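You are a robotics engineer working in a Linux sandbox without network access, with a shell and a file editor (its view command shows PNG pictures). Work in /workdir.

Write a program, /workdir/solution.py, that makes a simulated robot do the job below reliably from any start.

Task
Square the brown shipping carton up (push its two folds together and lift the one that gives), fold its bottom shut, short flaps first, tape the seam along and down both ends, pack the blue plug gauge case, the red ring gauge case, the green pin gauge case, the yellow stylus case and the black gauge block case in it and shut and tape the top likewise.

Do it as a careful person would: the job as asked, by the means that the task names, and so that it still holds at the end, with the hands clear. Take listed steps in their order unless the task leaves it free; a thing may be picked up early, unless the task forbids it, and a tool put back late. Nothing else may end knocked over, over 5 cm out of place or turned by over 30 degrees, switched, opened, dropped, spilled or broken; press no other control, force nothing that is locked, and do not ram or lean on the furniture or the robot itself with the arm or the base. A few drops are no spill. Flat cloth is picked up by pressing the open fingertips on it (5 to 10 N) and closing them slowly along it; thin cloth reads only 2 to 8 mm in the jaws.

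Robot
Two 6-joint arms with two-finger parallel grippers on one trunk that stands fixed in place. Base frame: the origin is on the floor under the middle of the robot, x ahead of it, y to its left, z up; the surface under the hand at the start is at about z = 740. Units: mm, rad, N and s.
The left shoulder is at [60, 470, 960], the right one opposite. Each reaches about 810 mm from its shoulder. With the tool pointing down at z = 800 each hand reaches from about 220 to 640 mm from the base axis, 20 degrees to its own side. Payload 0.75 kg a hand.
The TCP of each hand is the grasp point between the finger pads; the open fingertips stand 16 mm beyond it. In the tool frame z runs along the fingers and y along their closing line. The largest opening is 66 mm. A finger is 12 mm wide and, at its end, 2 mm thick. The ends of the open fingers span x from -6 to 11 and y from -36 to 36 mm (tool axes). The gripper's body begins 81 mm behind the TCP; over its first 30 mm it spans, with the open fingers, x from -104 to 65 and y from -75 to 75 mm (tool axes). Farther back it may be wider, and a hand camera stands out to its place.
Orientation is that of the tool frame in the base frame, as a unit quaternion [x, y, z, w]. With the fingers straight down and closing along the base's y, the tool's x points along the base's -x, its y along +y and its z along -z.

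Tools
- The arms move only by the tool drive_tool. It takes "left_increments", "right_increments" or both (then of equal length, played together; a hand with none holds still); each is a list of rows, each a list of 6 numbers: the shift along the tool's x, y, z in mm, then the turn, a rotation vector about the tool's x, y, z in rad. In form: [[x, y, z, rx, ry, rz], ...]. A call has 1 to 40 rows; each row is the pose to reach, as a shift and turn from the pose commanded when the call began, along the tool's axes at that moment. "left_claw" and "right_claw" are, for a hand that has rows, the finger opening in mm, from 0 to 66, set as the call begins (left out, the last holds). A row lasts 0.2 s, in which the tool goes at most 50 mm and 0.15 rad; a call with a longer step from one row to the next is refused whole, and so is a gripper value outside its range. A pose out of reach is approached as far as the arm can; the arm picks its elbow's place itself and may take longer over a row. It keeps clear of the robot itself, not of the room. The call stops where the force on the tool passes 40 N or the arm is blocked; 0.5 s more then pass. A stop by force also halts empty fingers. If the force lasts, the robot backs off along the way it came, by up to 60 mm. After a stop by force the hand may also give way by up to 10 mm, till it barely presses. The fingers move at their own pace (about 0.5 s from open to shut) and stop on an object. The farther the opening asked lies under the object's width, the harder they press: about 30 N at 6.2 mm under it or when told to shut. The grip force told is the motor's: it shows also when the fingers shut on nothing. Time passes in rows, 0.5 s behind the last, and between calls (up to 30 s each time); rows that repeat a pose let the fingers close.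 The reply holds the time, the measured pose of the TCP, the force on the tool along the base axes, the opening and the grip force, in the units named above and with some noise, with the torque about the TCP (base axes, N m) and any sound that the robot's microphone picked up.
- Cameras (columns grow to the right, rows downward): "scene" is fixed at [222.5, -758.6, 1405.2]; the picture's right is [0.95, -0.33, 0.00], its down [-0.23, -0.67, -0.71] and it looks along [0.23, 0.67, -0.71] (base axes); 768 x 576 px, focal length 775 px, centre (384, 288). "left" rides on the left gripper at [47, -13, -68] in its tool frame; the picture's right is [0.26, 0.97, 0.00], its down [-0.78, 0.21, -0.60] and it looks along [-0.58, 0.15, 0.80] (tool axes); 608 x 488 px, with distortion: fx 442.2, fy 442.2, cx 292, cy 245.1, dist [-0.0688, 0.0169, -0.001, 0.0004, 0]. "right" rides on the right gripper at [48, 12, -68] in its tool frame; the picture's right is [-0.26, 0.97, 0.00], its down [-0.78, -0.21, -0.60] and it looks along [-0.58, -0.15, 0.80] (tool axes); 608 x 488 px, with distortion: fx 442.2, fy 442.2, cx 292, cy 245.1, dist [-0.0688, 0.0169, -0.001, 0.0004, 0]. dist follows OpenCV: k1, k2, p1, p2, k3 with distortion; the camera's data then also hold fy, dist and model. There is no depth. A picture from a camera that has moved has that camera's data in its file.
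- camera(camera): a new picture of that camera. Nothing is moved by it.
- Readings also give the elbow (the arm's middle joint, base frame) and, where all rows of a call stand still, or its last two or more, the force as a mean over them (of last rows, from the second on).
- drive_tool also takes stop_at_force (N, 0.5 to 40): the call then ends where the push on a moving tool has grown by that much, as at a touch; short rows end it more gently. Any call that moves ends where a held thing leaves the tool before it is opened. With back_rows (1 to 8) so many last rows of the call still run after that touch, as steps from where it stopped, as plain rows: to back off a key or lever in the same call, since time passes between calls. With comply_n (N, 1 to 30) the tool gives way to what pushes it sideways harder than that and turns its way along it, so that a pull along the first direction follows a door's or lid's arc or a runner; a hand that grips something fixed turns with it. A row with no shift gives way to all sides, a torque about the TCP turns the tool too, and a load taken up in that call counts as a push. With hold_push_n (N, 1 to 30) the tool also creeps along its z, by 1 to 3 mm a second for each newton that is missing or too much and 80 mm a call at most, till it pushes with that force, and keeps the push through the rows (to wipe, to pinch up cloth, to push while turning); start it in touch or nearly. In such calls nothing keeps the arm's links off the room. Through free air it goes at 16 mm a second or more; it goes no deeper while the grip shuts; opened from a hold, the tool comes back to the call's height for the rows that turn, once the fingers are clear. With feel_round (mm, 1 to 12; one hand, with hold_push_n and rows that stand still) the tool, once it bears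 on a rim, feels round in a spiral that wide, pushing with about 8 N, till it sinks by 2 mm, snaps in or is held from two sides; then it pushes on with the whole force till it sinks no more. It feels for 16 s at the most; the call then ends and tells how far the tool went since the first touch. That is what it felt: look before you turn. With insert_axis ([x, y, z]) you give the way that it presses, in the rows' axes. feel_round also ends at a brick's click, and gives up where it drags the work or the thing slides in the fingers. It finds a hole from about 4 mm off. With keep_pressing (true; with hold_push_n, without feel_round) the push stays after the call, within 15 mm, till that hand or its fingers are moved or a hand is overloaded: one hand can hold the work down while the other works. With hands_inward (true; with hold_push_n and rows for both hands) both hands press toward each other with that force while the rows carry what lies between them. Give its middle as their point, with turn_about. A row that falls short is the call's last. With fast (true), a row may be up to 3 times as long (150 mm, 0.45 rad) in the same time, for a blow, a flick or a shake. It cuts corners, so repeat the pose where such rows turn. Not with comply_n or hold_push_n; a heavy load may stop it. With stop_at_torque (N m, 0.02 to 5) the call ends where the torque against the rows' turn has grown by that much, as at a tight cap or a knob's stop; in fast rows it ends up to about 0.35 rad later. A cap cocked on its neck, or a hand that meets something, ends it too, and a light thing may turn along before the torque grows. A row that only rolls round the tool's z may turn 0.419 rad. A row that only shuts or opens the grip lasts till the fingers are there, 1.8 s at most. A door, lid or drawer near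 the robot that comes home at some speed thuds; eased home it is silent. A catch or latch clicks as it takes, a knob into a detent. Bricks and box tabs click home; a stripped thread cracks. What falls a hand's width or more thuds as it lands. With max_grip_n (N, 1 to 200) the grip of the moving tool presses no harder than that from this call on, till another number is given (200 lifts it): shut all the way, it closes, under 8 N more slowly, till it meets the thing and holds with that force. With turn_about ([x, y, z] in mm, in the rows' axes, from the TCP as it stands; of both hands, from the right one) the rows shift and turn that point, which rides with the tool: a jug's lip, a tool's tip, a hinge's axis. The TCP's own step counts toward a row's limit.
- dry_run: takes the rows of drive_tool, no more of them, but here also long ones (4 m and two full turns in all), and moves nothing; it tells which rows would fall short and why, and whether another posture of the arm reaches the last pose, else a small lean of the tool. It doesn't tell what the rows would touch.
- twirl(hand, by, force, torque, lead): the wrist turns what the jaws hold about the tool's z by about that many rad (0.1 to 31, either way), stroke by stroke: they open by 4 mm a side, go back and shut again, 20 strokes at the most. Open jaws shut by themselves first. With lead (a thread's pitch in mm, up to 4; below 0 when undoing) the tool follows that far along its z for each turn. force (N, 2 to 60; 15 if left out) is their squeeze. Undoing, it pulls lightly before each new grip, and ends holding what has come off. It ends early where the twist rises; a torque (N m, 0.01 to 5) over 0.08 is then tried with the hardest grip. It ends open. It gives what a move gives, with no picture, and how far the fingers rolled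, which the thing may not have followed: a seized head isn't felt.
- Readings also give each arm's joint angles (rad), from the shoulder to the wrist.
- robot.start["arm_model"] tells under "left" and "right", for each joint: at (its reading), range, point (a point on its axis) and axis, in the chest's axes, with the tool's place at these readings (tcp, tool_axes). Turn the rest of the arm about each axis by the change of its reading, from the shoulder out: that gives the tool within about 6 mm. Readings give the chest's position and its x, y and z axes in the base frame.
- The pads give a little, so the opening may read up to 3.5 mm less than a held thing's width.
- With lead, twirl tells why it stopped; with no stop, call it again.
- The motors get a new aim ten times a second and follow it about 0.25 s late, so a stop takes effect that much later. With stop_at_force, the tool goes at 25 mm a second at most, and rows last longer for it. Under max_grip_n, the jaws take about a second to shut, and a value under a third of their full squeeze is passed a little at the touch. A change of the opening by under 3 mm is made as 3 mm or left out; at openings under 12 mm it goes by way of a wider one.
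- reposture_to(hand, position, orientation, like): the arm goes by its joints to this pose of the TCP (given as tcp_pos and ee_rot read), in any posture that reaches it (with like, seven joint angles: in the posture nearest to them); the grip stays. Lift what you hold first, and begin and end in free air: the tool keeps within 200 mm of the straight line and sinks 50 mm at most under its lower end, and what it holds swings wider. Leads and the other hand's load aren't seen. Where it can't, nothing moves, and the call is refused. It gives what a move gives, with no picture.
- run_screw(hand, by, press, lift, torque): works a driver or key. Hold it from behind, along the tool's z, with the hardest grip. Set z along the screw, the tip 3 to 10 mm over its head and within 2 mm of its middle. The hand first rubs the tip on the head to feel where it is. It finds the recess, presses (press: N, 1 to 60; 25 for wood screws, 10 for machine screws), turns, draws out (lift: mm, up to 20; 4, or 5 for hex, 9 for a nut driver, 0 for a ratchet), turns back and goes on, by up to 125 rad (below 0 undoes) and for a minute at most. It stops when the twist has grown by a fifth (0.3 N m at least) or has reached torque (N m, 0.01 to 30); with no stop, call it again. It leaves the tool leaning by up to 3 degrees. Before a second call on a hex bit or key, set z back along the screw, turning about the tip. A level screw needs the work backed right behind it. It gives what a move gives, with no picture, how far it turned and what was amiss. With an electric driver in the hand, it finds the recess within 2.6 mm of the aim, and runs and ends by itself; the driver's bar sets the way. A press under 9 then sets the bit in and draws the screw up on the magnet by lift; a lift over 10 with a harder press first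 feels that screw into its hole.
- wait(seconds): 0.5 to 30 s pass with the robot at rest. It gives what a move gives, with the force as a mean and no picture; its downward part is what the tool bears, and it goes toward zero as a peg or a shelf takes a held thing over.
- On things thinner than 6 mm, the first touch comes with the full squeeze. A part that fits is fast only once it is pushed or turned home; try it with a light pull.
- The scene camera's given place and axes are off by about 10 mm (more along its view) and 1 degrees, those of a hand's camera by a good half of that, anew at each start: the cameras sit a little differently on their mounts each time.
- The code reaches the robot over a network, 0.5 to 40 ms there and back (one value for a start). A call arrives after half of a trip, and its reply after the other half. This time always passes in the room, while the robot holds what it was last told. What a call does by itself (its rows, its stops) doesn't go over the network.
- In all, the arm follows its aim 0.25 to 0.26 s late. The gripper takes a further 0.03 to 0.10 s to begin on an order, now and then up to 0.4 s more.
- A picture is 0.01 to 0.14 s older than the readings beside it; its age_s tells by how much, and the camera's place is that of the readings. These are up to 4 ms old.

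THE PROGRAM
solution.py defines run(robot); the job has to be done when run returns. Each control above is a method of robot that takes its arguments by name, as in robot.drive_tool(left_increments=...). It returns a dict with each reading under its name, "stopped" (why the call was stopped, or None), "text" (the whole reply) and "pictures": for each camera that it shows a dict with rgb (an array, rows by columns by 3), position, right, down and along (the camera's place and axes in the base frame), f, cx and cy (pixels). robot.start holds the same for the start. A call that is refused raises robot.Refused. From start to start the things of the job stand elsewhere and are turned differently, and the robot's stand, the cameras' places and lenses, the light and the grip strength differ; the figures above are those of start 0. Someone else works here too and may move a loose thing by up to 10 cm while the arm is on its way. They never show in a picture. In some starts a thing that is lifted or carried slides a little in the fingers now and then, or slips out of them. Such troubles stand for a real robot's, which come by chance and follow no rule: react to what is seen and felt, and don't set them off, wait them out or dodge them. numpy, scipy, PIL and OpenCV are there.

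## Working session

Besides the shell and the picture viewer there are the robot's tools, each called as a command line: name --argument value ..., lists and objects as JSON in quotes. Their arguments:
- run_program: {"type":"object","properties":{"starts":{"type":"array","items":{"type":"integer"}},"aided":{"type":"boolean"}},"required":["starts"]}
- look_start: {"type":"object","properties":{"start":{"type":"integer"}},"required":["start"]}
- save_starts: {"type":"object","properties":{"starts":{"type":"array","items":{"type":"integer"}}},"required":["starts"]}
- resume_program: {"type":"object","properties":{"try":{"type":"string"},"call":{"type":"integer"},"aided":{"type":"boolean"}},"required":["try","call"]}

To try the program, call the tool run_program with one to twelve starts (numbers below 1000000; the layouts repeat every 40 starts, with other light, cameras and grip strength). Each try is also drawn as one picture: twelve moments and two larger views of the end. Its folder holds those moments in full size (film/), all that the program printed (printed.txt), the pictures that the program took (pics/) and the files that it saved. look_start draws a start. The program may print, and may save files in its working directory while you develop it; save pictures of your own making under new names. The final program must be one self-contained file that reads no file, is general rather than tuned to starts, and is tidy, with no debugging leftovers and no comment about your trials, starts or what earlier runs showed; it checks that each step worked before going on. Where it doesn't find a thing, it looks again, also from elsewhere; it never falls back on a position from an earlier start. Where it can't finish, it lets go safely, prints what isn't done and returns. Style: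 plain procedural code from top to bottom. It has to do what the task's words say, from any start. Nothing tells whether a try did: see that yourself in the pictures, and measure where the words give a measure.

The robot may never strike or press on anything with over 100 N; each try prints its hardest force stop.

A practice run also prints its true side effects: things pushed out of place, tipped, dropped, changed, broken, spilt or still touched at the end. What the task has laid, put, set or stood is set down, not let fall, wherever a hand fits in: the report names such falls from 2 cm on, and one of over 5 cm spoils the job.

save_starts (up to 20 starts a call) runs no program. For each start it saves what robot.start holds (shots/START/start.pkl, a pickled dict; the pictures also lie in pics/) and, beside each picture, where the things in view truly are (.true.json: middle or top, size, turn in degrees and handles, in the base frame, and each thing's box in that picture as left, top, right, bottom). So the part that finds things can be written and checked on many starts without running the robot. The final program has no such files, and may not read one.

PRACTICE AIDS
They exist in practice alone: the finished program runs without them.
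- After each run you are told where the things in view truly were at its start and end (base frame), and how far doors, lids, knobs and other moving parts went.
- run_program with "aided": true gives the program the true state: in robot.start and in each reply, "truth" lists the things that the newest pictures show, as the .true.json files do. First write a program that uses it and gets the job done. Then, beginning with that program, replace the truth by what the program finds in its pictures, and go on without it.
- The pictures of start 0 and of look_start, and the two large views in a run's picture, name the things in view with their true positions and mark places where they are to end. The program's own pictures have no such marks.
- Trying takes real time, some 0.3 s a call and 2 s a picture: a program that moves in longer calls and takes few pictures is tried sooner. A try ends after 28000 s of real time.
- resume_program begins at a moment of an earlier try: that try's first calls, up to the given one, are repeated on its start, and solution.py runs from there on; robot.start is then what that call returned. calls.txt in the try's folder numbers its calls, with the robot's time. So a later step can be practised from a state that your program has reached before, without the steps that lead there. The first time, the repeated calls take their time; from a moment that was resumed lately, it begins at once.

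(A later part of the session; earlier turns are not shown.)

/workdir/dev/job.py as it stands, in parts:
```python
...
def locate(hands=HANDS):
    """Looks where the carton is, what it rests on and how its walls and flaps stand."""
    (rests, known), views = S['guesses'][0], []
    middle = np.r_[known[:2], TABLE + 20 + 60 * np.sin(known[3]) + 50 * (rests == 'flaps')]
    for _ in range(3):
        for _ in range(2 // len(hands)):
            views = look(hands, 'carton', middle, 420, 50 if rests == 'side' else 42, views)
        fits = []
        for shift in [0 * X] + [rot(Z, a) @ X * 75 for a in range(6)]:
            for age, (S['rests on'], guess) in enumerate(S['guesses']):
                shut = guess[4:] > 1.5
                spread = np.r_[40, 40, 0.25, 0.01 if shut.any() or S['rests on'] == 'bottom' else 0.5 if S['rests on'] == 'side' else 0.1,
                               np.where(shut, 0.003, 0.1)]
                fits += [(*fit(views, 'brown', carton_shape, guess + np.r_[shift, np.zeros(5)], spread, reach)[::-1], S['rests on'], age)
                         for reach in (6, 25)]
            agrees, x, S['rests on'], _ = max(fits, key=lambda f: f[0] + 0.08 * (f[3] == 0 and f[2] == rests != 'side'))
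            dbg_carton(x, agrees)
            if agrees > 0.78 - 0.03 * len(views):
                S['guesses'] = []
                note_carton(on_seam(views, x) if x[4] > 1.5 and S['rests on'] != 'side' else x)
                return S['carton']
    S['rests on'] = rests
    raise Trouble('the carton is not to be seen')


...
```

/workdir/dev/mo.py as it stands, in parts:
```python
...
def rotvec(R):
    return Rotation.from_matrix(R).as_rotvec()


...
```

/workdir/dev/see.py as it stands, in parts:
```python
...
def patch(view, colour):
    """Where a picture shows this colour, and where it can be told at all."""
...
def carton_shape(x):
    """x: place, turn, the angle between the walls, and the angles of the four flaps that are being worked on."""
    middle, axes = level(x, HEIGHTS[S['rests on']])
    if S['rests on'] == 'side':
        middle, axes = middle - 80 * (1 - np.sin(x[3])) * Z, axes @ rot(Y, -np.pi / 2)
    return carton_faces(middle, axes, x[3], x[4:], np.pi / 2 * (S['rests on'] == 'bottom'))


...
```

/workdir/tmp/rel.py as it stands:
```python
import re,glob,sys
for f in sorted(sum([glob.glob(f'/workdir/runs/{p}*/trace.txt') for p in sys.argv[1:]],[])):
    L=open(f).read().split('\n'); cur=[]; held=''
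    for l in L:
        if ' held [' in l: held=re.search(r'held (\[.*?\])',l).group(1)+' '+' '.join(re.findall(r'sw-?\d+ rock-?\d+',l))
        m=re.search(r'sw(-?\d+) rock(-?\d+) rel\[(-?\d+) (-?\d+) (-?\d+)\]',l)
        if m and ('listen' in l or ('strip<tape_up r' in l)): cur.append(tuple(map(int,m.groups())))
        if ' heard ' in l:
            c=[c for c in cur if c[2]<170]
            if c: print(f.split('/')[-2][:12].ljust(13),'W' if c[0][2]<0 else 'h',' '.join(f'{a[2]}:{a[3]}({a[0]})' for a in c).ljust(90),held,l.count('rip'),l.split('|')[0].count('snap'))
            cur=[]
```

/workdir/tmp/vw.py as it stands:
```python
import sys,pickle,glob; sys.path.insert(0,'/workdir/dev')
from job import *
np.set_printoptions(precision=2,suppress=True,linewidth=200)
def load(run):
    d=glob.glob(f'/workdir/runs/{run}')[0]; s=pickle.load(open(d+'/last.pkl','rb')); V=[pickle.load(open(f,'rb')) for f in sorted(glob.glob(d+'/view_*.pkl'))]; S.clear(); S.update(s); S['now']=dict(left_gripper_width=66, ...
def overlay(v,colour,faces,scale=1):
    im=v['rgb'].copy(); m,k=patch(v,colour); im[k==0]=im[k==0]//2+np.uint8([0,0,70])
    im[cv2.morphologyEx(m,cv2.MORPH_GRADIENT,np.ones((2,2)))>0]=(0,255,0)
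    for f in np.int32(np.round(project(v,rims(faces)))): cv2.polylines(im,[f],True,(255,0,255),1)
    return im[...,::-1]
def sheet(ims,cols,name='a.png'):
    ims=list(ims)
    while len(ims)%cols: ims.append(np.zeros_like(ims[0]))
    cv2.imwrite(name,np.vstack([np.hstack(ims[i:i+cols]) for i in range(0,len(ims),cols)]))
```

```bash
cd /workdir; python3 tmp/rel.py 074 2>&1 | head -50; grep -h " held " runs/074*/trace.txt | cut -c1-150 | head -50
```

```text
074_start856  h 24:-4(26) 91:-3(26) 157:3(25) 132:2(25) 139:6(24)                                          [26 248 -3 -1 -1] sw25 rock0 6 0
074_start856  W -156:-3(25) -55:-2(23) 89:3(22) 127:5(22) 134:1(23) 140:-2(22)                             [25 247 0 4 -2] sw24 rock6 14 0
074_start856  h 22:-2(25) 88:2(25) 156:-2(25) 135:-1(26) 137:0(26)                                         [26 246 -4 -1 -1] sw25 rock1 6 0
074_start856  W -159:-4(26) -54:-5(25) 86:-5(25) 155:0(24) 135:2(25) 138:3(25)                             [26 247 -3 4 -2] sw25 rock5 15 0
074_start859  h 24:-5(22) 87:-6(23) 165:-4(22) 132:-5(23) 137:-1(22)                                       [23 246 -3 0 0] sw22 rock1 6 0
074_start859  W -155:-2(23) -53:1(21) 87:4(21) 166:4(20) 134:1(21) 138:3(20)                               [24 248 1 4 -2] sw23 rock6 11 0
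074_start859  h 24:-3(23) 88:-2(23) 162:-2(22) 134:0(23) 137:1(24)                                         [24 245 0 -1 0] sw23 rock1 6 0
074_start859  W -155:-4(24) -54:-7(24) 85:-7(23) 133:-4(23) 134:-2(23) 138:-1(23)                          [24 246 -1 5 0] sw23 rock6 18 0
074_start863  h 23:-4(25) 87:-6(26) 161:2(24) 133:0(24) 136:1(24)                                          [25 244 -4 -1 -3] sw26 rock0 6 0
074_start863  W -160:-1(24) -57:2(22) 86:5(22) 164:10(20) 135:5(21) 139:3(21)                              [25 244 -3 4 -2] sw24 rock5 13 0
074_start863  h 22:-2(28) 86:-2(28) 162:1(27) 132:-3(29) 138:-3(29)                                        [29 244 -1 -1 -3] sw28 rock0 9 0
074_start863  W -170:-6(28) -62:-8(27) 84:-10(27) 118:-8(27) 134:-13(29) 138:-8(27)                        [27 245 -1 3 -2] sw26 rock5 14 0
074_start864  h 26:-8(24) 89:-9(24) 161:-8(23) 133:-6(24) 137:-4(24)                                       [24 248 -4 -1 -1] sw23 rock1 6 0
074_start864  W -157:-1(23) -49:2(22) 90:9(20) 165:10(20) 135:7(20) 139:6(20)                              [24 249 -4 5 1] sw24 rock5 13 0
074_start864  h 23:1(24) 90:3(24) 163:3(23) 134:2(25) 139:4(25)                                            [25 244 -3 -1 0] sw25 rock0 5 0
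074_start864  W -161:-2(25) -54:-5(24) 91:0(24) 165:-2(23) 134:2(24) 137:0(24)                             [25 245 -3 5 1] sw25 rock5 15 0
074_start866  h 25:0(29) 88:-1(30) 164:4(29) 133:4(29) 138:6(29)                                           [31 244 -3 -1 -1] sw30 rock1 6 0
074_start866  W -167:-3(29) -58:0(27) 88:1(27) 164:5(26) 135:2(26) 137:-2(27)                              [30 245 -2 2 -1] sw30 rock3 14 0
074_start866  h 25:-2(30) 89:-4(31) 167:0(29) 135:-3(32) 139:-2(32)                                        [31 244 -1 -1 -1] sw31 rock1 9 0
074_start866  W -165:-3(29) -56:-6(29) 88:-4(28) 168:-1(27) 135:-1(29) 139:0(29)                           [30 247 -3 2 0] sw30 rock3 17 0
074_start868  h 22:-6(26) 87:-3(26) 157:-4(26) 133:-4(26) 138:-4(27)                                       [27 245 -1 -1 -1] sw26 rock1 6 0
074_start868  W -163:-7(27) -50:-2(25) 90:5(24) 162:7(23) 135:3(24) 140:-1(24)                             [28 247 -1 3 -1] sw26 rock4 14 0
074_start868  h 21:-4(28) 87:-4(29) 156:-6(27) 133:-7(30) 138:-6(30)                                       [28 245 -2 0 2] sw27 rock1 6 0
074_start868  W -172:-4(29) -54:-4(29) 89:1(28) 161:3(27) 135:6(27) 137:5(28)                              [29 247 -1 1 1] sw28 rock2 16 0
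074_start871  h 23:-6(29) 87:-3(28) 160:0(27) 133:-2(27) 136:0(28)                                         [29 244 -2 0 -1] sw28 rock1 6 0
074_start871  W -164:-2(28) -53:2(26) 90:4(26) 166:7(25) 135:5(25) 139:0(25)                               [28 244 -1 2 -1] sw28 rock3 14 0
074_start871  h 24:-1(28) 88:-1(29) 159:0(27) 133:4(29) 137:2(29)                                          [29 243 -2 -1 -2] sw28 rock1 7 0
074_start871  W -165:-1(28) -58:-5(28) 82:-3(27) 118:-2(27) 134:4(27) 137:1(28)                            [29 243 -2 2 -2] sw28 rock4 15 0
074_start872  h 23:-2(27) 78:-2(28) 114:1(27) 132:2(26) 138:3(26)                                          [28 237 -6 1 9] sw27 rock0 6 0
074_start872  W -166:-2(27) -63:-2(25) 82:1(24) 111:-1(25) 134:-1(23) 142:-6(24)                           [26 238 -8 4 9] sw27 rock3 12 0
074_start872  h 17:-5(30) 82:-2(30) 113:-4(30) 132:-3(32) 139:-2(32)                                       [30 235 -6 1 6] sw30 rock1 6 0
074_start872  W -171:6(29) -66:4(29) 81:4(29) 110:4(29) 133:-3(33) 141:-7(34)                              [32 234 -5 5 12] sw29 rock3 14 1
074_start872  W -179:-4(31) -62:-4(31) 82:-5(30) 113:-3(30) 133:-7(33) 138:-8(33)                          [31 238 -5 0 4] sw31 rock0 14 0
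   . 138 held [19 248 -3 -1 -1] 0.85 [-37 355 130] roller[440 -405 913] sw19 rock0 rel[237 86 -10]
   . 145 held [26 248 -3 -1 -1] 0.87 [-37 355 130] roller[450 -427 912] sw25 rock0 rel[258 98 -12]
   . 165 held [25 247 0 4 -2] 0.9 [-37 355 130] roller[468 -413 915] sw24 rock6 rel[247 111 -9]
   . 413 held [20 245 -3 -1 -2] 0.92 [-34 320 201] roller[441 -412 836] sw19 rock0 rel[244 57 -8]
   . 420 held [26 246 -4 -1 -1] 0.94 [-34 320 201] roller[453 -435 835] sw25 rock1 rel[268 70 -10]
   . 440 held [26 247 -3 4 -2] 0.95 [-34 320 201] roller[470 -425 835] sw25 rock5 rel[257 86 -10]
   . 159 held [23 246 -3 0 0] 0.88 [-37 355 130] roller[441 -413 912] sw22 rock1 rel[255 69 -11]
   . 179 held [24 248 1 4 -2] 0.93 [-37 355 130] roller[462 -403 913] sw23 rock6 rel[253 86 -11]
   . 431 held [24 245 0 -1 0] 0.97 [-34 320 201] roller[444 -423 833] sw23 rock1 rel[261 57 -12]
   . 451 held [24 246 -1 5 0] 0.95 [-34 320 201] roller[462 -410 834] sw23 rock6 rel[248 75 -11]
   . 130 held [25 244 -4 -1 -3] 0.85 [-37 355 130] roller[449 -442 915] sw26 rock0 rel[265 85 -8]
   . 150 held [25 244 -3 4 -2] 0.89 [-37 355 130] roller[464 -426 917] sw24 rock5 rel[257 99 -7]
   . 427 held [29 244 -1 -1 -3] 0.94 [-34 320 201] roller[452 -438 833] sw28 rock0 rel[279 60 -11]
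   . 447 held [27 245 -1 3 -2] 0.97 [-34 320 201] roller[466 -421 835] sw26 rock5 rel[263 75 -10]
   . 149 held [24 248 -4 -1 -1] 0.89 [-34 320 201] roller[401 -434 910] sw23 rock1 rel[261 9 -14]
   . 169 held [24 249 -4 5 1] 0.88 [-34 320 201] roller[415 -425 911] sw24 rock5 rel[256 23 -13]
   . 410 held [25 244 -3 -1 0] 0.92 [-34 320 201] roller[403 -440 833] sw25 rock0 rel[265 14 -11]
   . 430 held [25 245 -3 5 1] 0.9 [-34 320 201] roller[421 -432 834] sw25 rock5 rel[257 32 -10]
   . 138 held [31 244 -3 -1 -1] 0.96 [-34 320 201] roller[418 -446 915] sw30 rock1 rel[280 73 -9]
   . 158 held [30 245 -2 2 -1] 0.96 [-34 320 201] roller[425 -438 914] sw30 rock3 rel[275 74 -9]
   . 377 held [31 244 -1 -1 -1] 0.96 [-34 320 201] roller[417 -460 835] sw31 rock1 rel[289 31 -10]
   . 397 held [30 247 -3 2 0] 0.95 [-34 320 201] roller[425 -449 834] sw30 rock3 rel[277 38 -11]
   . 149 held [27 245 -1 -1 -1] 0.95 [-37 355 130] roller[453 -429 914] sw26 rock1 rel[267 86 -10]
   . 169 held [28 247 -1 3 -1] 0.92 [-37 355 130] roller[465 -419 914] sw26 rock4 rel[259 94 -10]
   . 428 held [28 245 -2 0 2] 0.93 [-34 320 201] roller[457 -438 834] sw27 rock1 rel[274 72 -11]
   . 448 held [29 247 -1 1 1] 0.91 [-34 320 201] roller[460 -436 831] sw28 rock2 rel[272 75 -13]
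#465 lay_gun<tape_up r[644 -569 772] e[6 0 7] F[1 0 0] w0 stopped in row 18 (right hand): the held thing left the tool; the comm  | BBF=90 BTF=91 FBF=
  !!  Trouble('stopped in row 18 (right hand): the held thing left the tool; the commanded pose is now the measured one') ['tape_up:516', 'lay_gun:457
   . 148 held [29 244 -2 0 -1] 0.89 [-37 355 130] roller[453 -441 914] sw28 rock1 rel[273 92 -10]
   . 168 held [28 244 -1 2 -1] 0.93 [-34 320 201] roller[461 -430 914] sw28 rock3 rel[271 98 -10]
   . 450 held [29 243 -2 -1 -2] 0.97 [-34 320 201] roller[453 -443 835] sw28 rock1 rel[277 66 -10]
   . 470 held [29 243 -2 2 -2] 0.94 [-34 320 201] roller[464 -438 836] sw28 rock4 rel[271 77 -9]
   . 166 held [33 238 -6 0 8] 0.65 [-34 320 201] roller[408 -456 912] sw31 rock0 rel[287 64 -12]
   . 173 held [28 237 -6 1 9] 0.65 [-34 320 201] roller[403 -441 911] sw27 rock0 rel[273 57 -12]
   . 193 held [26 238 -8 4 9] 0.58 [-34 320 201] roller[412 -434 910] sw27 rock3 rel[270 60 -13]
   . 425 held [30 235 -6 1 6] 0.75 [-34 320 201] roller[409 -459 839] sw30 rock1 rel[286 28 -6]
   . 445 held [32 234 -5 5 12] 0.57 [110 340 130] roller[417 -447 837] sw29 rock3 rel[274 36 -8]
   . 497 held [31 238 -5 0 4] 0.72 [-34 320 201] roller[410 -460 834] sw31 rock0 rel[288 28 -11]
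```

```bash
cd /workdir; awk '/^#464/{f=1} f' runs/074_start868/trace.txt | grep -vE "draw_back|seam" | cut -c1-330 | head -24; echo; grep -E "   \. |!!" runs/074_start872/trace.txt | cut -c1-170 | head -42
```

```text
   . 47 edge 174.0 flat [337 -243 0] [96 69]
   . 47 gun [410 -548 0] [76 94]
   . 47 blue [432 165 0] [80 95] [440 161 758] y-94
   . 47 red [446 78 2] [75 92] [454 74 759] y-94
   . 47 green [284 87 2] [78 78] [292 85 760] y-94
   . 47 yellow [305 173 0] [81 93] [313 170 757] y-94
   . 47 black [363 83 -2] [92 90] [372 79 758] y-94
   . 47 lay [15 -45] 30 15.73
   . 49 gun [377 -558 1] [89 93] [376 -561 769] y0
   . 49 gun room 15.49
   . 51 again [-3 2 0] 0.9
   . 58 gun [390 -601 2] [84 94] [390 -607 769] y1
   . 58 gun room 24.46
   . 62 locate side [338 -238] [4 2 7 4 0 -1] q0.85 | M[342 -245 747] y3 t-0,0
   . 62 plan [0 0] 0.0 0 7
   . 79 locate side [334 -151] [3 93 3 4 2 0] q0.93 | LW=93 M[340 -157 823] y3 t-0,-0
   . 79 place [370 -165 0] 14.63
   . 79 stand at [370 -165] 22.57
   . 89 locate flaps [367 -156] [0 87 3 -1 1 -5] q0.75 | LW=88 M[374 -162 872] y-1 t-0,90
   . 93 locate flaps [368 -157] [0 87 21 0 1 -5] q0.73 | LW=88 M[374 -162 872] y-1 t-0,90
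   . 93 place [370 -165 0] 14.63
   . 104 locate flaps [368 -153] [-1 86 3 90 0 90] q0.71 | LBF=93 LW=88 RBF=96 M[375 -161 871] y-2 t-0,90
   . 104 locate flaps [368 -153] [-1 86 3 90 0 90] q0.71 | LBF=93 LW=88 RBF=96 M[375 -161 871] y-2 t-0,90
   . 104 locate flaps [368 -153] [-1 86 3 90 0 90] q0.71 | LBF=93 LW=88 RBF=96 M[375 -161 871] y-2 t-0,90
   . 104 locate flaps [368 -153] [-1 86 3 90 0 90] q0.71 | LBF=93 LW=88 RBF=96 M[375 -161 871] y-2 t-0,90
   . 104 locate flaps [368 -153] [-1 86 3 90 0 90] q0.71 | LBF=93 LW=88 RBF=96 M[375 -161 871] y-2 t-0,90
   . 104 locate flaps [368 -153] [-1 86 3 90 0 90] q0.71 | LBF=93 LW=88 RBF=96 M[375 -161 871] y-2 t-0,90
   . 104 locate flaps [368 -153] [-1 86 3 90 0 90] q0.71 | LBF=93 LW=88 RBF=96 M[375 -161 871] y-2 t-0,90
   . 108 locate flaps [367 -152] [-2 84 14 17 -1 -5] q0.66 | LBF=93 LW=88 RBF=96 M[375 -161 871] y-2 t0,90
  !!  Trouble('the short flaps do not stay down') ['fold:373', 'fold_short:351', 'check:29']
   . 126 locate flaps [371 -157] [-1 86 0 27 2 13] q0.75 | LBF=93 LW=88 RBF=96 M[375 -161 871] y-2 t0,90
   . 130 locate flaps [370 -156] [-1 86 1 27 1 30] q0.79 | LBF=93 LW=88 RBF=96 M[375 -161 871] y-2 t0,90
   . 130 place [370 -165 0] 14.63
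   . 141 locate flaps [370 -154] [-2 88 0 90 1 90] q0.77 | LBF=95 LW=88 RBF=98 M[375 -161 871] y-2 t-0,90
   . 152 locate flaps [374 -162] [-6 86 52 90 53 90] q0.96 | BBF=53 FBF=53 LBF=95 LW=88 RBF=98 M[379 -163 871] y-7 t0,90
   . 154 gun [390 -603 3] [91 85] [390 -607 769] y1
   . 154 gun room 24.34
   . 156 again [-2 1 0] 0.91
   . 166 held [33 238 -6 0 8] 0.65 [-34 320 201] roller[408 -456 912] sw31 rock0 rel[287 64 -12]
   . 173 held [28 237 -6 1 9] 0.65 [-34 320 201] roller[403 -441 911] sw27 rock0 rel[273 57 -12]
   . 177 locate flaps [373 -159] [-5 85 51 90 54 90] q0.77 | BBF=53 FBF=53 LBF=95 LW=88 RBF=98 M[379 -163 871] y-7 t0,90
   . 187 heard rip, rip, riprip | rip, rip | snap
```

```bash
cd /workdir; awk '/=== step 12/{f=1} /=== step 13/{f=0} f' runs/074_start871/trace.txt | cut -c1-200 | head -50; grep -h "packed" runs/074*/trace.txt | awk '{printf "%s %s; ", $4,$5} NR%5==0{print ""}'
```

```text
=== step 12 pack call 326 t=861 real 994
   . 326 relay yellow (180, 0) [320 6 0] 0 10.0
   . 329 again yellow [-1 0 0] 1.0 [427 102 757] y85
#330 take_case<relay l[427 101 755] e[-2 1 0] F[2 -2 2] w66   | BBF=90 FBF=90 FTF=-15 LBF=90 LW=88 M[364 -204 792] y4 t0,-90 
#331 take_case<relay l[427 101 754] e[-2 1 -2] F[-3 3 5] w35   | BBF=90 FBF=90 FTF=-15 LBF=90 LW=88 M[364 -204 792] y4 t0,-90 
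#332 take_case<relay l[428 99 828] e[-1 -1 2] F[0 1 -4] w35   | BBF=90 FBF=90 FTF=-15 LBF=90 LW=88 M[364 -204 792] y4 t0,-90 
#334 put_case<relay l[318 6 764] e[0 0 0] F[1 -2 1] w35   | BBF=90 BTF=-13 FBF=90 FTF=-15 LBF=90 LW=88 M[364 -204 793] y4 t-0,-90 
#335 put_case<relay l[317 6 750] e[-1 0 0] F[3 -1 4] w35   | BBF=90 BTF=-13 FBF=90 FTF=-15 LBF=90 LW=88 M[364 -204 793] y4 t-0,-90 
#336 put_case<relay l[316 9 745] e[-2 3 -5] F[-4 6 1] w66   | BBF=90 BTF=-13 FBF=90 FTF=-15 LBF=90 LW=88 M[364 -204 793] y4 t-0,-90 
#337 put_case<relay l[317 6 811] e[-1 0 0] F[0 0 -2] w66   | BBF=90 BTF=-13 FBF=90 FTF=-15 LBF=90 LW=88 M[364 -204 793] y4 t-0,-90 
   . 341 again yellow [3 -1 0] 1.0 [319 7 753] y90
#342 take_case<pack r[325 5 751] e[0 0 0] F[2 4 2] w66   | BBF=90 BTF=-13 FBF=90 FTF=-15 LBF=90 LW=88 RBF=90 M[364 -204 793] y4 t-0,-90 
#343 take_case<pack r[325 4 750] e[0 -1 -1] F[2 5 9] w35   | BBF=90 BTF=-13 FBF=90 FTF=-15 LBF=90 LW=88 RBF=90 M[364 -204 793] y4 t-0,-90 
#344 take_case<pack r[326 5 824] e[1 -1 2] F[-1 -2 -4] w35   | BBF=90 BTF=-13 FBF=90 FTF=-15 LBF=90 LW=88 RBF=90 M[364 -204 793] y4 t-0,-90 
#347 put_case<pack r[399 -200 810] e[1 -1 2] F[0 0 2] w35   | BBF=90 BTF=-13 FBF=90 FTF=-15 LBF=90 LW=88 RBF=90 M[364 -204 793] y4 t-0,-90 
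#348 put_case<pack r[398 -200 789] e[0 -1 0] F[-1 1 9] w35   | BBF=90 BTF=-13 FBF=90 FTF=-15 LBF=90 LW=88 RBF=90 M[364 -204 793] y4 t-0,-90 
#349 put_case<pack r[397 -202 784] e[-1 -3 -5] F[0 0 2] w54   | BBF=90 BTF=-13 FBF=90 FTF=-15 LBF=90 LW=88 RBF=90 M[364 -204 793] y4 t-0,-90 
#350 put_case<pack r[399 -199 858] e[1 -1 -1] F[-1 0 -5] w54   | BBF=90 BTF=-13 FBF=90 FTF=-15 LBF=90 LW=88 M[364 -204 793] y4 t0,-90 
#352 pack r[399 -198 987] e[1 0 -2] F[0 0 -4] w54   | BTF=-13 FBF=90 FTF=-15 LBF=90 LW=88 M[364 -204 793] y4 t0,-90 
   . 352 packed yellow 0.07
  !!  Trouble('the yellow case is not in the carton') ['pack:774', 'check:29']
#354 draw_back<recover r[399 -198 988] e[0 1 1] F[0 1 -1] w66   | BTF=-13 FBF=90 FTF=-15 LBF=90 LW=88 M[364 -204 793] y4 t0,-90 
#355 draw_back<recover r[385 -194 1184] e[-1 1 -1] F[-6 -6 -8] w66   | BTF=-13 FTF=-15 LW=88 M[364 -204 792] y4 t-0,-90 
#357 draw_back<recover l[253 341 1055] e[0 0 0] F[-1 -1 0] w66   | BTF=-13 FTF=-15 LW=88 M[364 -204 792] y4 t-0,-90 
#358 draw_back<recover l[225 380 1220] e[0 1 -1] F[-1 -3 -4] w66   | BTF=-13 FTF=-15 LW=88 M[364 -204 792] y4 t-0,-90 
#360 draw_back<recover r[385 -194 1186] e[0 -1 1] F[-4 -4 -7] w66   | BTF=-13 FTF=-15 LW=88 M[364 -204 792] y4 t-0,-90 
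#361 draw_back<recover r[379 -191 1208] e[1 0 -1] F[-5 -7 -8] w66   | BTF=-13 FTF=-15 LW=88 M[364 -204 793] y4 t-0,-90 
#363 draw_back<recover l[225 380 1222] e[0 0 0] F[3 -1 1] w66   | BTF=-13 FTF=-15 LW=88 M[364 -204 793] y4 t-0,-90 
#364 draw_back<recover l[224 378 1371] e[-1 -2 -1] F[0 -1 -5] w66   | BTF=-13 FTF=-15 LW=88 M[364 -204 793] y4 t-0,-90 
   . 370 locate bottom [364 -206] [4 91 -10 3 -16 -1] q0.73 | BTF=-13 FTF=-15 LW=88 RBF=90 M[364 -205 793] y4 t-0,-90
   . 372 spot yellow [225 -494 1] 0.0 False [371 -203 764] y96
   . 372 spot yellow [225 -494 1] 0.0 False [371 -203 764] y96
   . 374 spot yellow [372 -227 -2] 0.6055124 True [371 -203 764] y96
blue 0.9240921; red 0.82536316; green 0.722391; yellow 0.87163776; black 0.81572104; 
blue 0.84575194; red 0.8269721; green 0.8211806; yellow 0.92333335; black 0.8433561; 
blue 0.8686791; red 0.8155111; green 0.7195615; yellow 0.93333334; black 0.8332786; 
blue 0.7980827; red 0.8352051; green 0.7812643; yellow 0.9012153; black 0.8231843; 
blue 0.9145833; red 0.8135491; green 0.71815777; yellow 0.9054413; black 0.75325793; 
blue 0.7138889; red 0.83483887; green 0.78116405; yellow 0.71266204; black 0.66907394; 
blue 0.80421823; red 0.8073654; green 0.75250024; yellow 0.07; black 0.76152545; 
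blue 0.81396604; red 0.8250185; green 0.70253426; yellow 0.85010856; black 0.77378035; 
```

```bash
cd /workdir/tmp; cat > v13.py <<'E'
from vw import *
V=load('074_start872'); V={v['n']:v for v in V}; print([n for n in V if 95<n<200])
S['rests on']='flaps'
x=np.r_[368,-153,rad([-1,86,3,90,0,90])]
ims=[overlay(V[n],'brown',carton_shape(x)) for n in (103,104,107,108)]
for n in (164,166):
    im=V[n]['rgb'].copy(); m,k=patch(V[n],'scarlet'); im[cv2.morphologyEx(m,cv2.MORPH_GRADIENT,np.ones((2,2)))>0]=(0,255,0); ims.append(im[...,::-1])
sheet(ims,3)
for h in HANDS: print(h,np.degrees(S[h]['offset']),S[h]['mount'][0],np.degrees(rotvec(S[h]['mount'][1])),S[h]['foot'][0],S[h]['white'])
E
python3 v13.py; grep -n "465\|466" ../runs/074_start868/trace.txt | head -5 | cut -c1-400
```

```text
[103, 104, 107, 108, 125, 126, 129, 130, 140, 141, 151, 152, 154, 156, 164, 166, 171, 173, 175, 177, 191, 193, 195, 197]
left [ 1.44 -0.24  0.28 -6.46  3.64  3.88] [-3.7   3.12 15.47] [-0.58  0.05 -0.29] [ 59.93 467.01 954.33] [0.99 1.   1.01]
right [ 0.75 -0.1   0.36 -0.77  0.18 -0.28] [-0.42 -0.8   4.41] [ 0.14  0.42 -0.05] [  60.07 -467.01  961.  ] [1.05 1.   0.97]
3:   . 47 gun [523 -465 0] [67 95]
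47:#92 stand_up r[466 -154 944] e[-1 1 4] F[-6 -5 2] w2   | LW=86 M[380 -139 872] y0 t-0,90 
48:#93 stand_up r[466 -154 944] e[-1 1 4] F[-3 -3 -2] w30   | LW=86 M[381 -139 871] y0 t-0,90 
49:#94 stand_up r[466 -155 1018] e[0 0 -2] F[-10 -7 -4] w30   | LW=86 M[381 -139 871] y0 t-0,90 
97:#168 measure_gun<hang_gun r[448 -430 907] e[-2 1 -1] F[-9 1 -11] w22   | BBF=91 FBF=90 LBF=93 LW=88 RBF=98 M[378 -158 871] y-2 t0,90 roller[465 -419 914] sw26 rock4 rel[259 94 -10]
```

View /workdir/tmp/a.png

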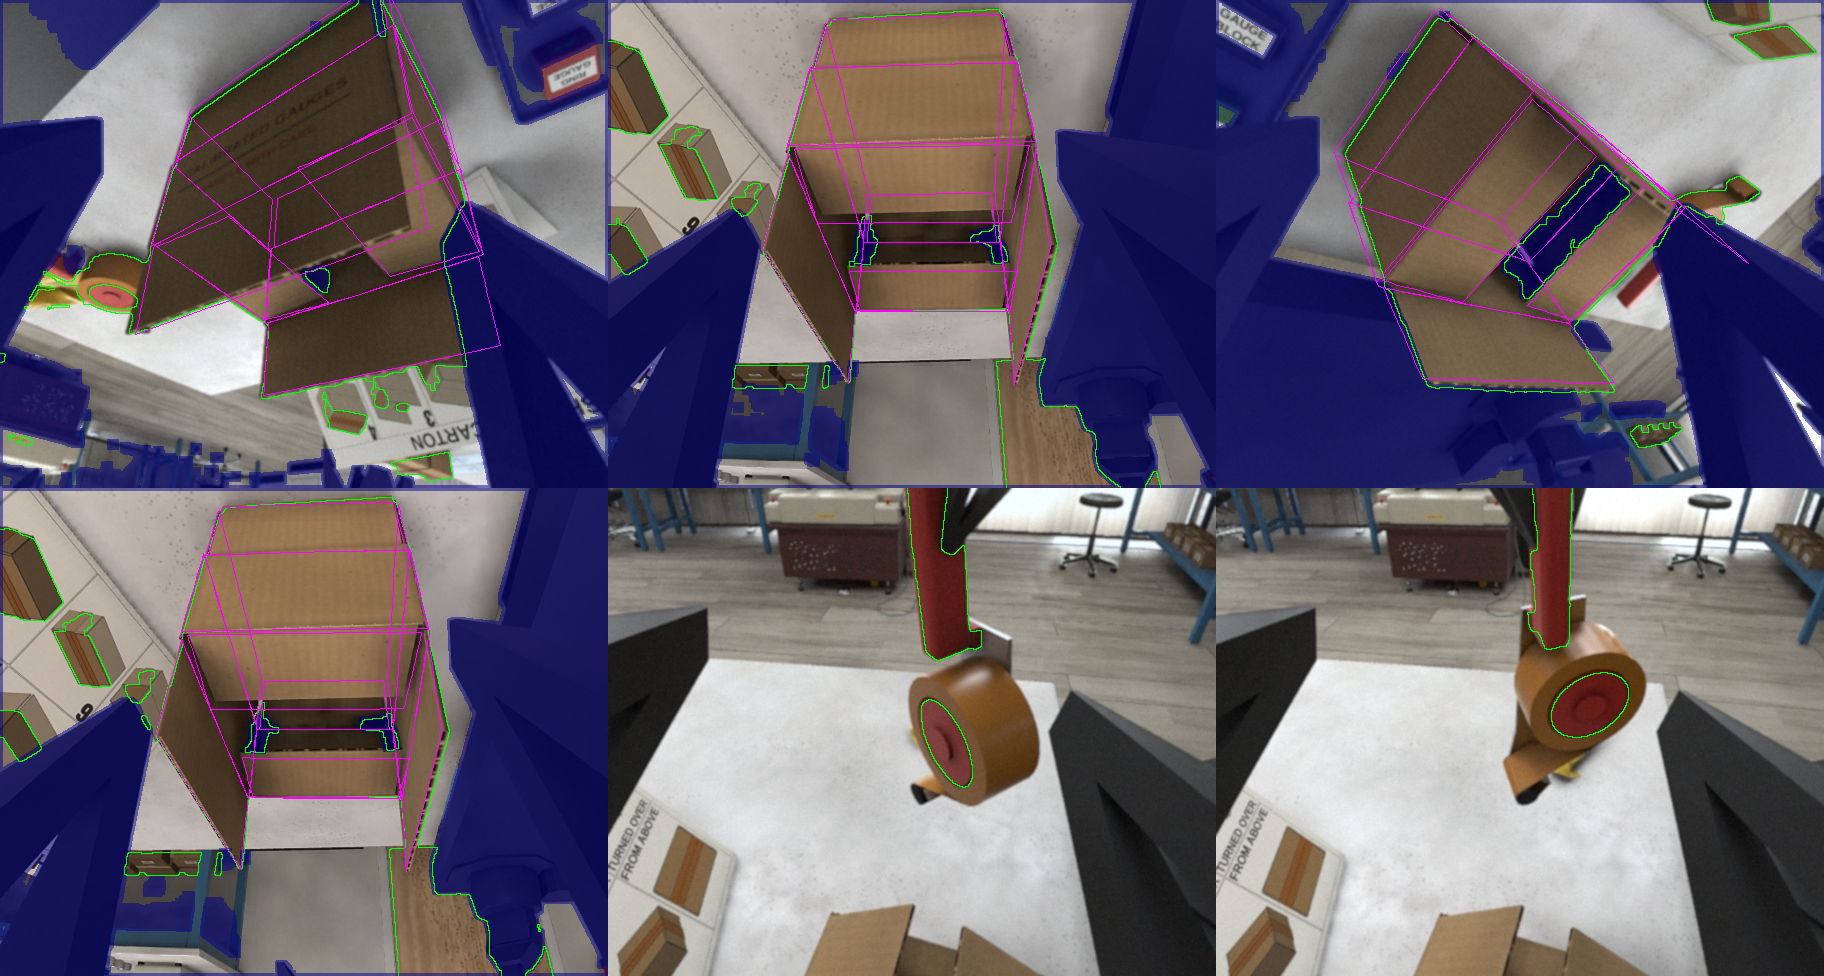

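```bash
cd /workdir/tmp; cat > c1.py <<'E'
from vw import *
np.set_printoptions(precision=1)
for d in sorted(glob.glob('/workdir/runs/07[0134]*')+glob.glob('/workdir/runs/06[6-9]*')):
    try: s=pickle.load(open(d+'/last.pkl','rb'))
    except Exception: continue
    print(d[-12:],' | '.join(f"{np.degrees(s[h]['offset'])} {s[h]['mount'][0]} {np.degrees(rotvec(s[h]['mount'][1]))} {s[h]['foot'][0]-SHOULDER[h]}" for h in HANDS))
E
python3 c1.py | sed 's/  */ /g' | head -50; ls *.py | tr '\n' ' '
```

```text
067_start118 [ 0.3 0.2 0.3 -0.8 -0.6 -0.3] [ 6.6 -1.5 -9.3] [0.2 0.1 0.2] [ 0. -0.4 1.4] | [ 0.5 -0.2 -0.3 -1.6 0.4 0.1] [7. 0.6 1.7] [-0.2 0.5 0.1] [-0. 0.4 0.2]
067_start202 [ 0.9 -0.2 0.4 -2.2 -1.5 5.1] [-0.5 -2.6 -2.4] [ 0.4 0.1 -0.3] [-0.1 0.5 1.5] | [-0.1 0. 0. 0. -0.6 0.4] [ 5.4 2.6 -2.4] [0.2 0.3 0.4] [ 0.1 -0.5 0.9]
067_start247 [ 0.7 0. -0.5 -3.4 4.1 -3. ] [ 4.8 2.9 -1.2] [-0. 0.1 0.2] [-0.1 1.3 -2.8] | [-0.6 -0.2 0.1 3.2 0.6 3. ] [-2.7 1.9 0.8] [-0.5 0.3 0.4] [ 0.1 -1.3 0.1]
067_start307 [-2.2 -0.1 -0.2 5.7 0.2 2.1] [-5.2 4.5 -5.1] [-0.5 0.6 0. ] [0.1 3.5 2.3] | [-1. 0.2 0.1 3.7 -1.4 -1.9] [11.2 2.8 -3.3] [-0.6 0.6 -0.4] [-0.1 -3.5 0.5]
067_start333 [ 0.5 -0.2 -0.3 -2.8 -2. 1. ] [-1. -0.7 -2.2] [-0.1 -0.2 0.4] [-0. -2.7 1.3] | [ 0.4 -0.7 0.2 -1. -3.5 1.5] [7.2 3.7 1.7] [ 0.1 0. -0.7] [0. 2.7 1. ]
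067_start385 [-0.7 -0. -0. 1. 1.1 -3.7] [ 4.4 0.1 -2.7] [-0.5 -0.2 0.1] [ 0.1 1.2 -0.2] | [ 0.7 0.1 0.3 -1.1 -1.1 4. ] [ -3.3 7.7 -11.5] [-0.2 -0.2 0.3] [-0.1 -1.2 1. ]
067_start400 [-0.2 0.3 0.6 2.7 -0.4 1.5] [ 3. -1.6 -3.8] [ 0.5 -0.3 -0.3] [-0.1 1.7 2. ] | [-1. -0.5 0.8 0.9 2. -3.7] [ 7.3 1.7 -18.4] [-0.2 -0.4 0.6] [ 0.1 -1.7 2.1]
067_start451 [ 0.3 -0.6 -0.2 -1.1 0.3 0.8] [-1. -2.5 6.4] [-0.2 -0.5 -0.2] [-0.1 0.4 -0.1] | [-0.7 -0.5 0. 2.4 0.1 1.2] [ 1.9 4.4 -0. ] [-0.8 -0.4 -0.2] [ 0.1 -0.4 0.4]
068_start118 [ 0.2 0.2 0.3 -0.8 -0.6 -0.2] [ 7. -1.6 -9.8] [0.2 0.1 0.3] [ 0. -0.6 0.9] | [ 0.5 -0.3 -0.2 -1.6 0.4 -0.2] [7. 0.3 1.9] [-0.2 0.4 0.4] [-0. 0.6 0.2]
068_start202 [ 0.9 -0.2 0.4 -2.2 -1.5 4.8] [-0.9 -2.7 -2.5] [ 0.4 0.3 -0.6] [-0.1 0. 0.3] | [-0.1 0.1 -0. 0. -0.6 0.6] [ 5.2 2.4 -2.2] [0.2 0.4 0.2] [ 0.1 -0. 1.5]
068_start247 [ 0.7 0.1 -0.6 -3.3 4.1 -3. ] [ 4.6 3.3 -0.4] [-0. 0.1 0.3] [-0.1 2. -3.8] | [-0.5 -0.4 0.2 3.3 0.6 3. ] [-3.1 1.5 1.6] [-0.5 0.2 0.4] [ 0.1 -2. 0.8]
068_start307 [-2.2 -0.3 -0.1 5.8 0.2 2.5] [-5.4 5.2 -5.7] [-0.4 0.4 0.3] [0.1 3.7 2. ] | [-1. 0.1 0.1 3.7 -1.4 -2.5] [ 8.8 3.5 -3.3] [-0.4 0.2 0. ] [-0.1 -3.7 2.5]
068_start333 [ 0.5 -0.2 -0.3 -2.8 -2. 0.9] [-1.2 -0.8 -1.9] [-0.1 -0.1 0.4] [-0. -3. 1.2] | [ 0.4 -0.6 0.2 -0.9 -3.5 1.6] [7.5 3.5 1.6] [ 0.1 0.1 -0.7] [0. 3. 1.2]
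068_start385 [-0.7 0.1 -0. 1. 1.1 -3.8] [ 4.7 0.3 -2.9] [-0.5 -0.3 0.1] [0.1 0.2 0.1] | [ 0.6 -0.1 0.3 -1.1 -1. 3.8] [ -3.7 8.1 -11.9] [-0.1 -0.3 0.5] [-0.1 -0.2 1.6]
068_start400 [-0.2 0.3 0.6 2.7 -0.4 1.5] [ 3.2 -1.7 -3.9] [ 0.5 -0.3 -0.3] [-0.1 1.2 2.2] | [-1. -0.4 0.8 0.9 2. -2.2] [ 7.5 0.9 -17.7] [-0.2 0.5 -0.7] [ 0.1 -1.2 1.6]
068_start483 [-0.2 0.2 -0.3 1.1 -1.2 -0. ] [-8.1 -5.3 5.2] [-0.1 -0. 0.1] [0. 0.3 0.1] | [-0.2 0.5 0.2 -0.2 -0.3 1.9] [-8.8 2.8 1. ] [0.2 0.1 0.2] [ 0. -0.3 1. ]
069_start307 [-2.2 -0.3 -0.1 5.8 0.2 2.5] [-5.4 5.2 -5.7] [-0.4 0.4 0.3] [0.1 3.7 2. ] | [-1. 0.1 0.1 3.7 -1.4 -2.5] [ 8.8 3.5 -3.3] [-0.4 0.2 0. ] [-0.1 -3.7 2.5]
070_start118 [ 0.2 0.2 0.3 -0.8 -0.6 -0.7] [ 6.5 -1.7 -9.3] [0.2 0.3 0. ] [ 0. -0.4 1.3] | [ 0.5 -0.2 -0.3 -1.6 0.4 -0.1] [7.2 0.3 2. ] [-0.2 0.5 0.3] [-0. 0.4 0.5]
070_start247 [ 0.6 -0. -0.5 -3.3 4.1 -3. ] [5.2 2.4 0.2] [-0.1 0.2 0.3] [-0.1 1.8 -4.4] | [-0.6 -0.2 0.1 3.3 0.6 3.2] [-2.1 0.6 1.8] [-0.6 0.5 0.2] [ 0.1 -1.8 0.8]
070_start307 [-2.1 -0.1 -0.2 5.7 0.2 2.5] [-4.6 4.3 -5.5] [-0.6 0.4 0.5] [0.1 3.1 1.6] | [-1.1 -0.1 0.2 3.7 -1.4 -2.4] [ 9.8 3.2 -3.7] [-0.5 0.3 -0. ] [-0.1 -3.1 1.6]
070_start400 [-0.2 0.3 0.6 2.7 -0.5 1.5] [ 3.3 -1.7 -3.8] [ 0.5 -0.3 -0.2] [-0.1 1.5 2.2] | [-1. -0.4 0.8 0.9 2. -2. ] [ 7.3 0.9 -18. ] [-0.2 0.5 -0.7] [ 0.1 -1.5 1.7]
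/070_start54 [ 0.4 0.2 0.2 -1.7 0.9 2.7] [-1.8 -0.6 2.5] [ 0.2 -0.1 -0.2] [ 0.1 -1.2 0.6] | [ 1.1 -0.2 0. -3.1 0.1 2.4] [ 1.1 -1.6 0.7] [-0.7 0. 0.2] [-0.1 1.2 1.1]
/070_start57 [-0.4 -0.1 -0.3 1.5 1.5 -1.3] [1.4 4.3 3.9] [-0.3 0. 0.3] [0.1 0.4 0. ] | [ 0.1 -0.2 -0.1 -0.5 1.8 -2.6] [-2.5 4. -3.6] [ 0.5 0.2 -0.2] [-0.1 -0.4 -0.6]
/070_start60 [-0.9 -0.2 -0. 2.5 1. 2.3] [ 0.3 4.6 -0.1] [ 0.1 -0.5 -0.3] [0.1 0.4 1. ] | [ 0.1 -0. -0.1 -0.3 1.3 -2.5] [-4.5 -2.4 5.3] [-0.4 1.2 -0.1] [-0.1 -0.4 -0.3]
/070_start61 [ 1.1 0.1 -0.1 -1.4 -1.7 -1.6] [ 0.4 -0.5 -4.4] [0.3 0.3 0.7] [-0.2 1.1 -0.2] | [-0.9 -0.4 -0.1 0.5 1.4 -2.6] [ 6.8 -3. -1. ] [ 0.2 0.4 -0.6] [ 0.2 -1.1 0.4]
071_start507 [-2.2 -0.1 -0.2 5.7 0.2 1.4] [-6.9 0.8 8.7] [0.6 0.3 0.3] [0.1 3.7 1. ] | [-0.9 0.1 0.1 3.7 -1.4 -2.9] [1.1 1.4 3.3] [ 0.6 -0.4 -0.6] [-0.1 -3.7 -0. ]
071_start524 [-1. -0.1 -0.1 0.4 0.1 -4. ] [ 7.4 -3.2 -8.1] [-0.3 -0.3 0.2] [ 0.2 0.4 -0.2] | [ 1.1 0.4 -0.2 -0.8 -3.4 -0.8] [ 3.7 -0.9 6.3] [-0. 0.3 -0.5] [-0.2 -0.4 2.7]
071_start531 [ 0.3 -0.7 -0.1 -1.1 0.3 0.5] [ 3.5 2.4 -1.9] [-0.1 -0.3 -0.9] [-0.1 -0.4 0.2] | [-0.7 -0.6 0. 2.4 0.1 0.6] [-2.3 1.8 -0.8] [-0.3 -0.2 0.2] [0.1 0.4 1.1]
071_start556 [-0.1 -0.3 -0.2 1. -0.8 2.9] [-0.5 3.9 8.1] [0.1 0.4 0.1] [-0. 1.4 -0.5] | [-0.6 0.1 -0.1 1.4 0.1 -0.1] [ 3.2 -1. -3.7] [-0.2 0.3 0.5] [ 0. -1.4 -0.5]
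073_start801 [-0.1 0.1 -0.2 -0.8 2.3 2.4] [-5.2 -6.3 8.2] [ 0.3 0.1 -0. ] [-0. -0.8 0.2] | [-0.2 -0.2 0.4 1.5 -0.1 -0.9] [-3.4 -1.3 -5. ] [0. 0.3 0.2] [0. 0.8 1. ]
073_start806 [ 0.3 0.1 -0.2 0.5 -1.1 -2.4] [-1.6 0.4 4.4] [ 0.5 -0.7 0.3] [-0.1 0.4 -0.6] | [-0.5 0. 0.5 -0.8 0.7 2. ] [ 6.5 5.4 -2.3] [-0. -0.3 0.6] [ 0.1 -0.4 1.5]
073_start810 [ 0.8 -0. -0.3 -1.7 -1.9 0.9] [-1.9 -0.7 -1.1] [ 0.7 -0.7 -0.4] [-0.1 -1.1 -0.5] | [-0.4 -0.3 0.3 0.2 -1. -1. ] [ 7.3 4.6 -10. ] [0. 0.9 0.4] [0.1 1.1 0.7]
073_start812 [-0.6 0.2 0.2 2.6 -0.4 1.9] [ 1.2 1.3 -8.9] [-0.6 -0.2 -0.2] [0.1 1.4 0.1] | [ 0.4 0.1 0.5 -1.9 0.4 -0.3] [ 2.6 7.3 -3.7] [0.2 0.1 0.2] [-0.1 -1.4 1.2]
074_start856 [ 1.2 0.6 -0.6 -3.4 -1. -0.4] [-3.9 -0.8 4.1] [-0.2 0. 0.1] [-0.1 -1.2 2.3] | [-0.2 -0.2 0.2 -0.6 -0.7 -2.6] [ 7.1 -2.8 -0.6] [0.1 0.4 0.2] [0.1 1.2 1.5]
074_start859 [-1.1 -0.3 -0.4 3.5 1.5 -1.6] [ 5. 4.4 -10.8] [0. 0.3 0.2] [0.2 1.6 0.6] | [ 0.4 0.2 -0. -1.1 0.1 1.4] [ 3.8 -3.6 -8.2] [ 0.2 -0.3 -0.3] [-0.2 -1.6 1. ]
074_start863 [ 0.3 -0.1 -0.1 -1.6 -0.5 -1.4] [-7.5 -4.7 8.1] [-0.3 -0.3 -0.1] [-0.1 0.9 -0.7] | [-0.9 0.2 -0.2 3.2 -0.8 0.9] [ 6.5 0.5 -6.4] [-0.6 -0.1 0.5] [ 0.1 -0.9 0.6]
074_start864 [-0.5 0. -0.1 0.6 0.3 0.4] [ 0.7 -2.4 7.4] [0.4 0. 0.1] [ 0.1 0.1 -0.5] | [ 0.2 0.1 0.1 -0.4 -1.5 -1.1] [-0.6 -0.9 -0.6] [-0.4 0. -0.1] [-0.1 -0.1 1.5]
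074_start866 [ 0.1 -0. 0.1 -0.2 0.6 -3.1] [ 4.2 5.3 -2.1] [-0.6 0. -0.1] [-0. 0.2 -0.1] | [-0.3 0. -0. 1.2 1. -1.9] [ 8.1 0.4 -13.5] [0.1 0.5 0. ] [ 0. -0.2 0.7]
074_start868 [-0.1 0.4 -0.3 2. -1.8 -0. ] [ 10.8 1.2 -12.5] [-0.2 0.1 0.2] [ 0. 1. -0.8] | [ 0.2 0.1 -0.4 -1.9 0.1 1.6] [-6.5 -6.6 -0.7] [0.2 0. 0.4] [-0. -1. 0.5]
074_start871 [ 0.6 -0.5 -0.1 -0.6 -2. -2.9] [-7.7 4.2 -3. ] [-0.2 0.2 0.3] [-0.1 1. -0.4] | [-0.6 -0.2 0. 0.9 -0.1 -1.3] [-2.1 -5.6 -5.8] [ 0.7 0.5 -0.1] [ 0.1 -1. 0.6]
074_start872 [ 1.4 -0.2 0.3 -6.5 3.6 3.9] [-3.7 3.1 15.5] [-0.6 0. -0.3] [-0.1 -3. -5.7] | [ 0.8 -0.1 0.4 -0.8 0.2 -0.3] [-0.4 -0.8 4.4] [ 0.1 0.4 -0. ] [0.1 3. 1. ]
a.py b.py b1.py ba.py bs.py built.py c1.py c2.py cal.py col.py cone.py crop.py d1.py d2.py design.py det.py det2.py e1.py e2.py e3.py e4.py e5.py e6.py e7.py e8.py e80.py e81.py e9.py ed.py err.py f7.py f70.py fit.py fit2.py fit3.py g1.py g2.py g3.py g4.py g5.py g6.py g70.py gf.py grip.py h70.py j2.py jl.py l3.py lat.py lay.py lay2.py m1.py maps.py maps2.py mock.py mont.py mos.py mv.py orth.py p1.py p2.py p3.py p4.py p5.py p6.py p7.py p8.py rel.py sfm.py stiff.py stiff2.py stiff3.py style.py style2.py tile.py tr.py v1.py v10.py v11.py v12.py v13.py v2.py v3.py v4.py v5.py v6.py v7.py v8.py v9.py vw.py world.py 
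```

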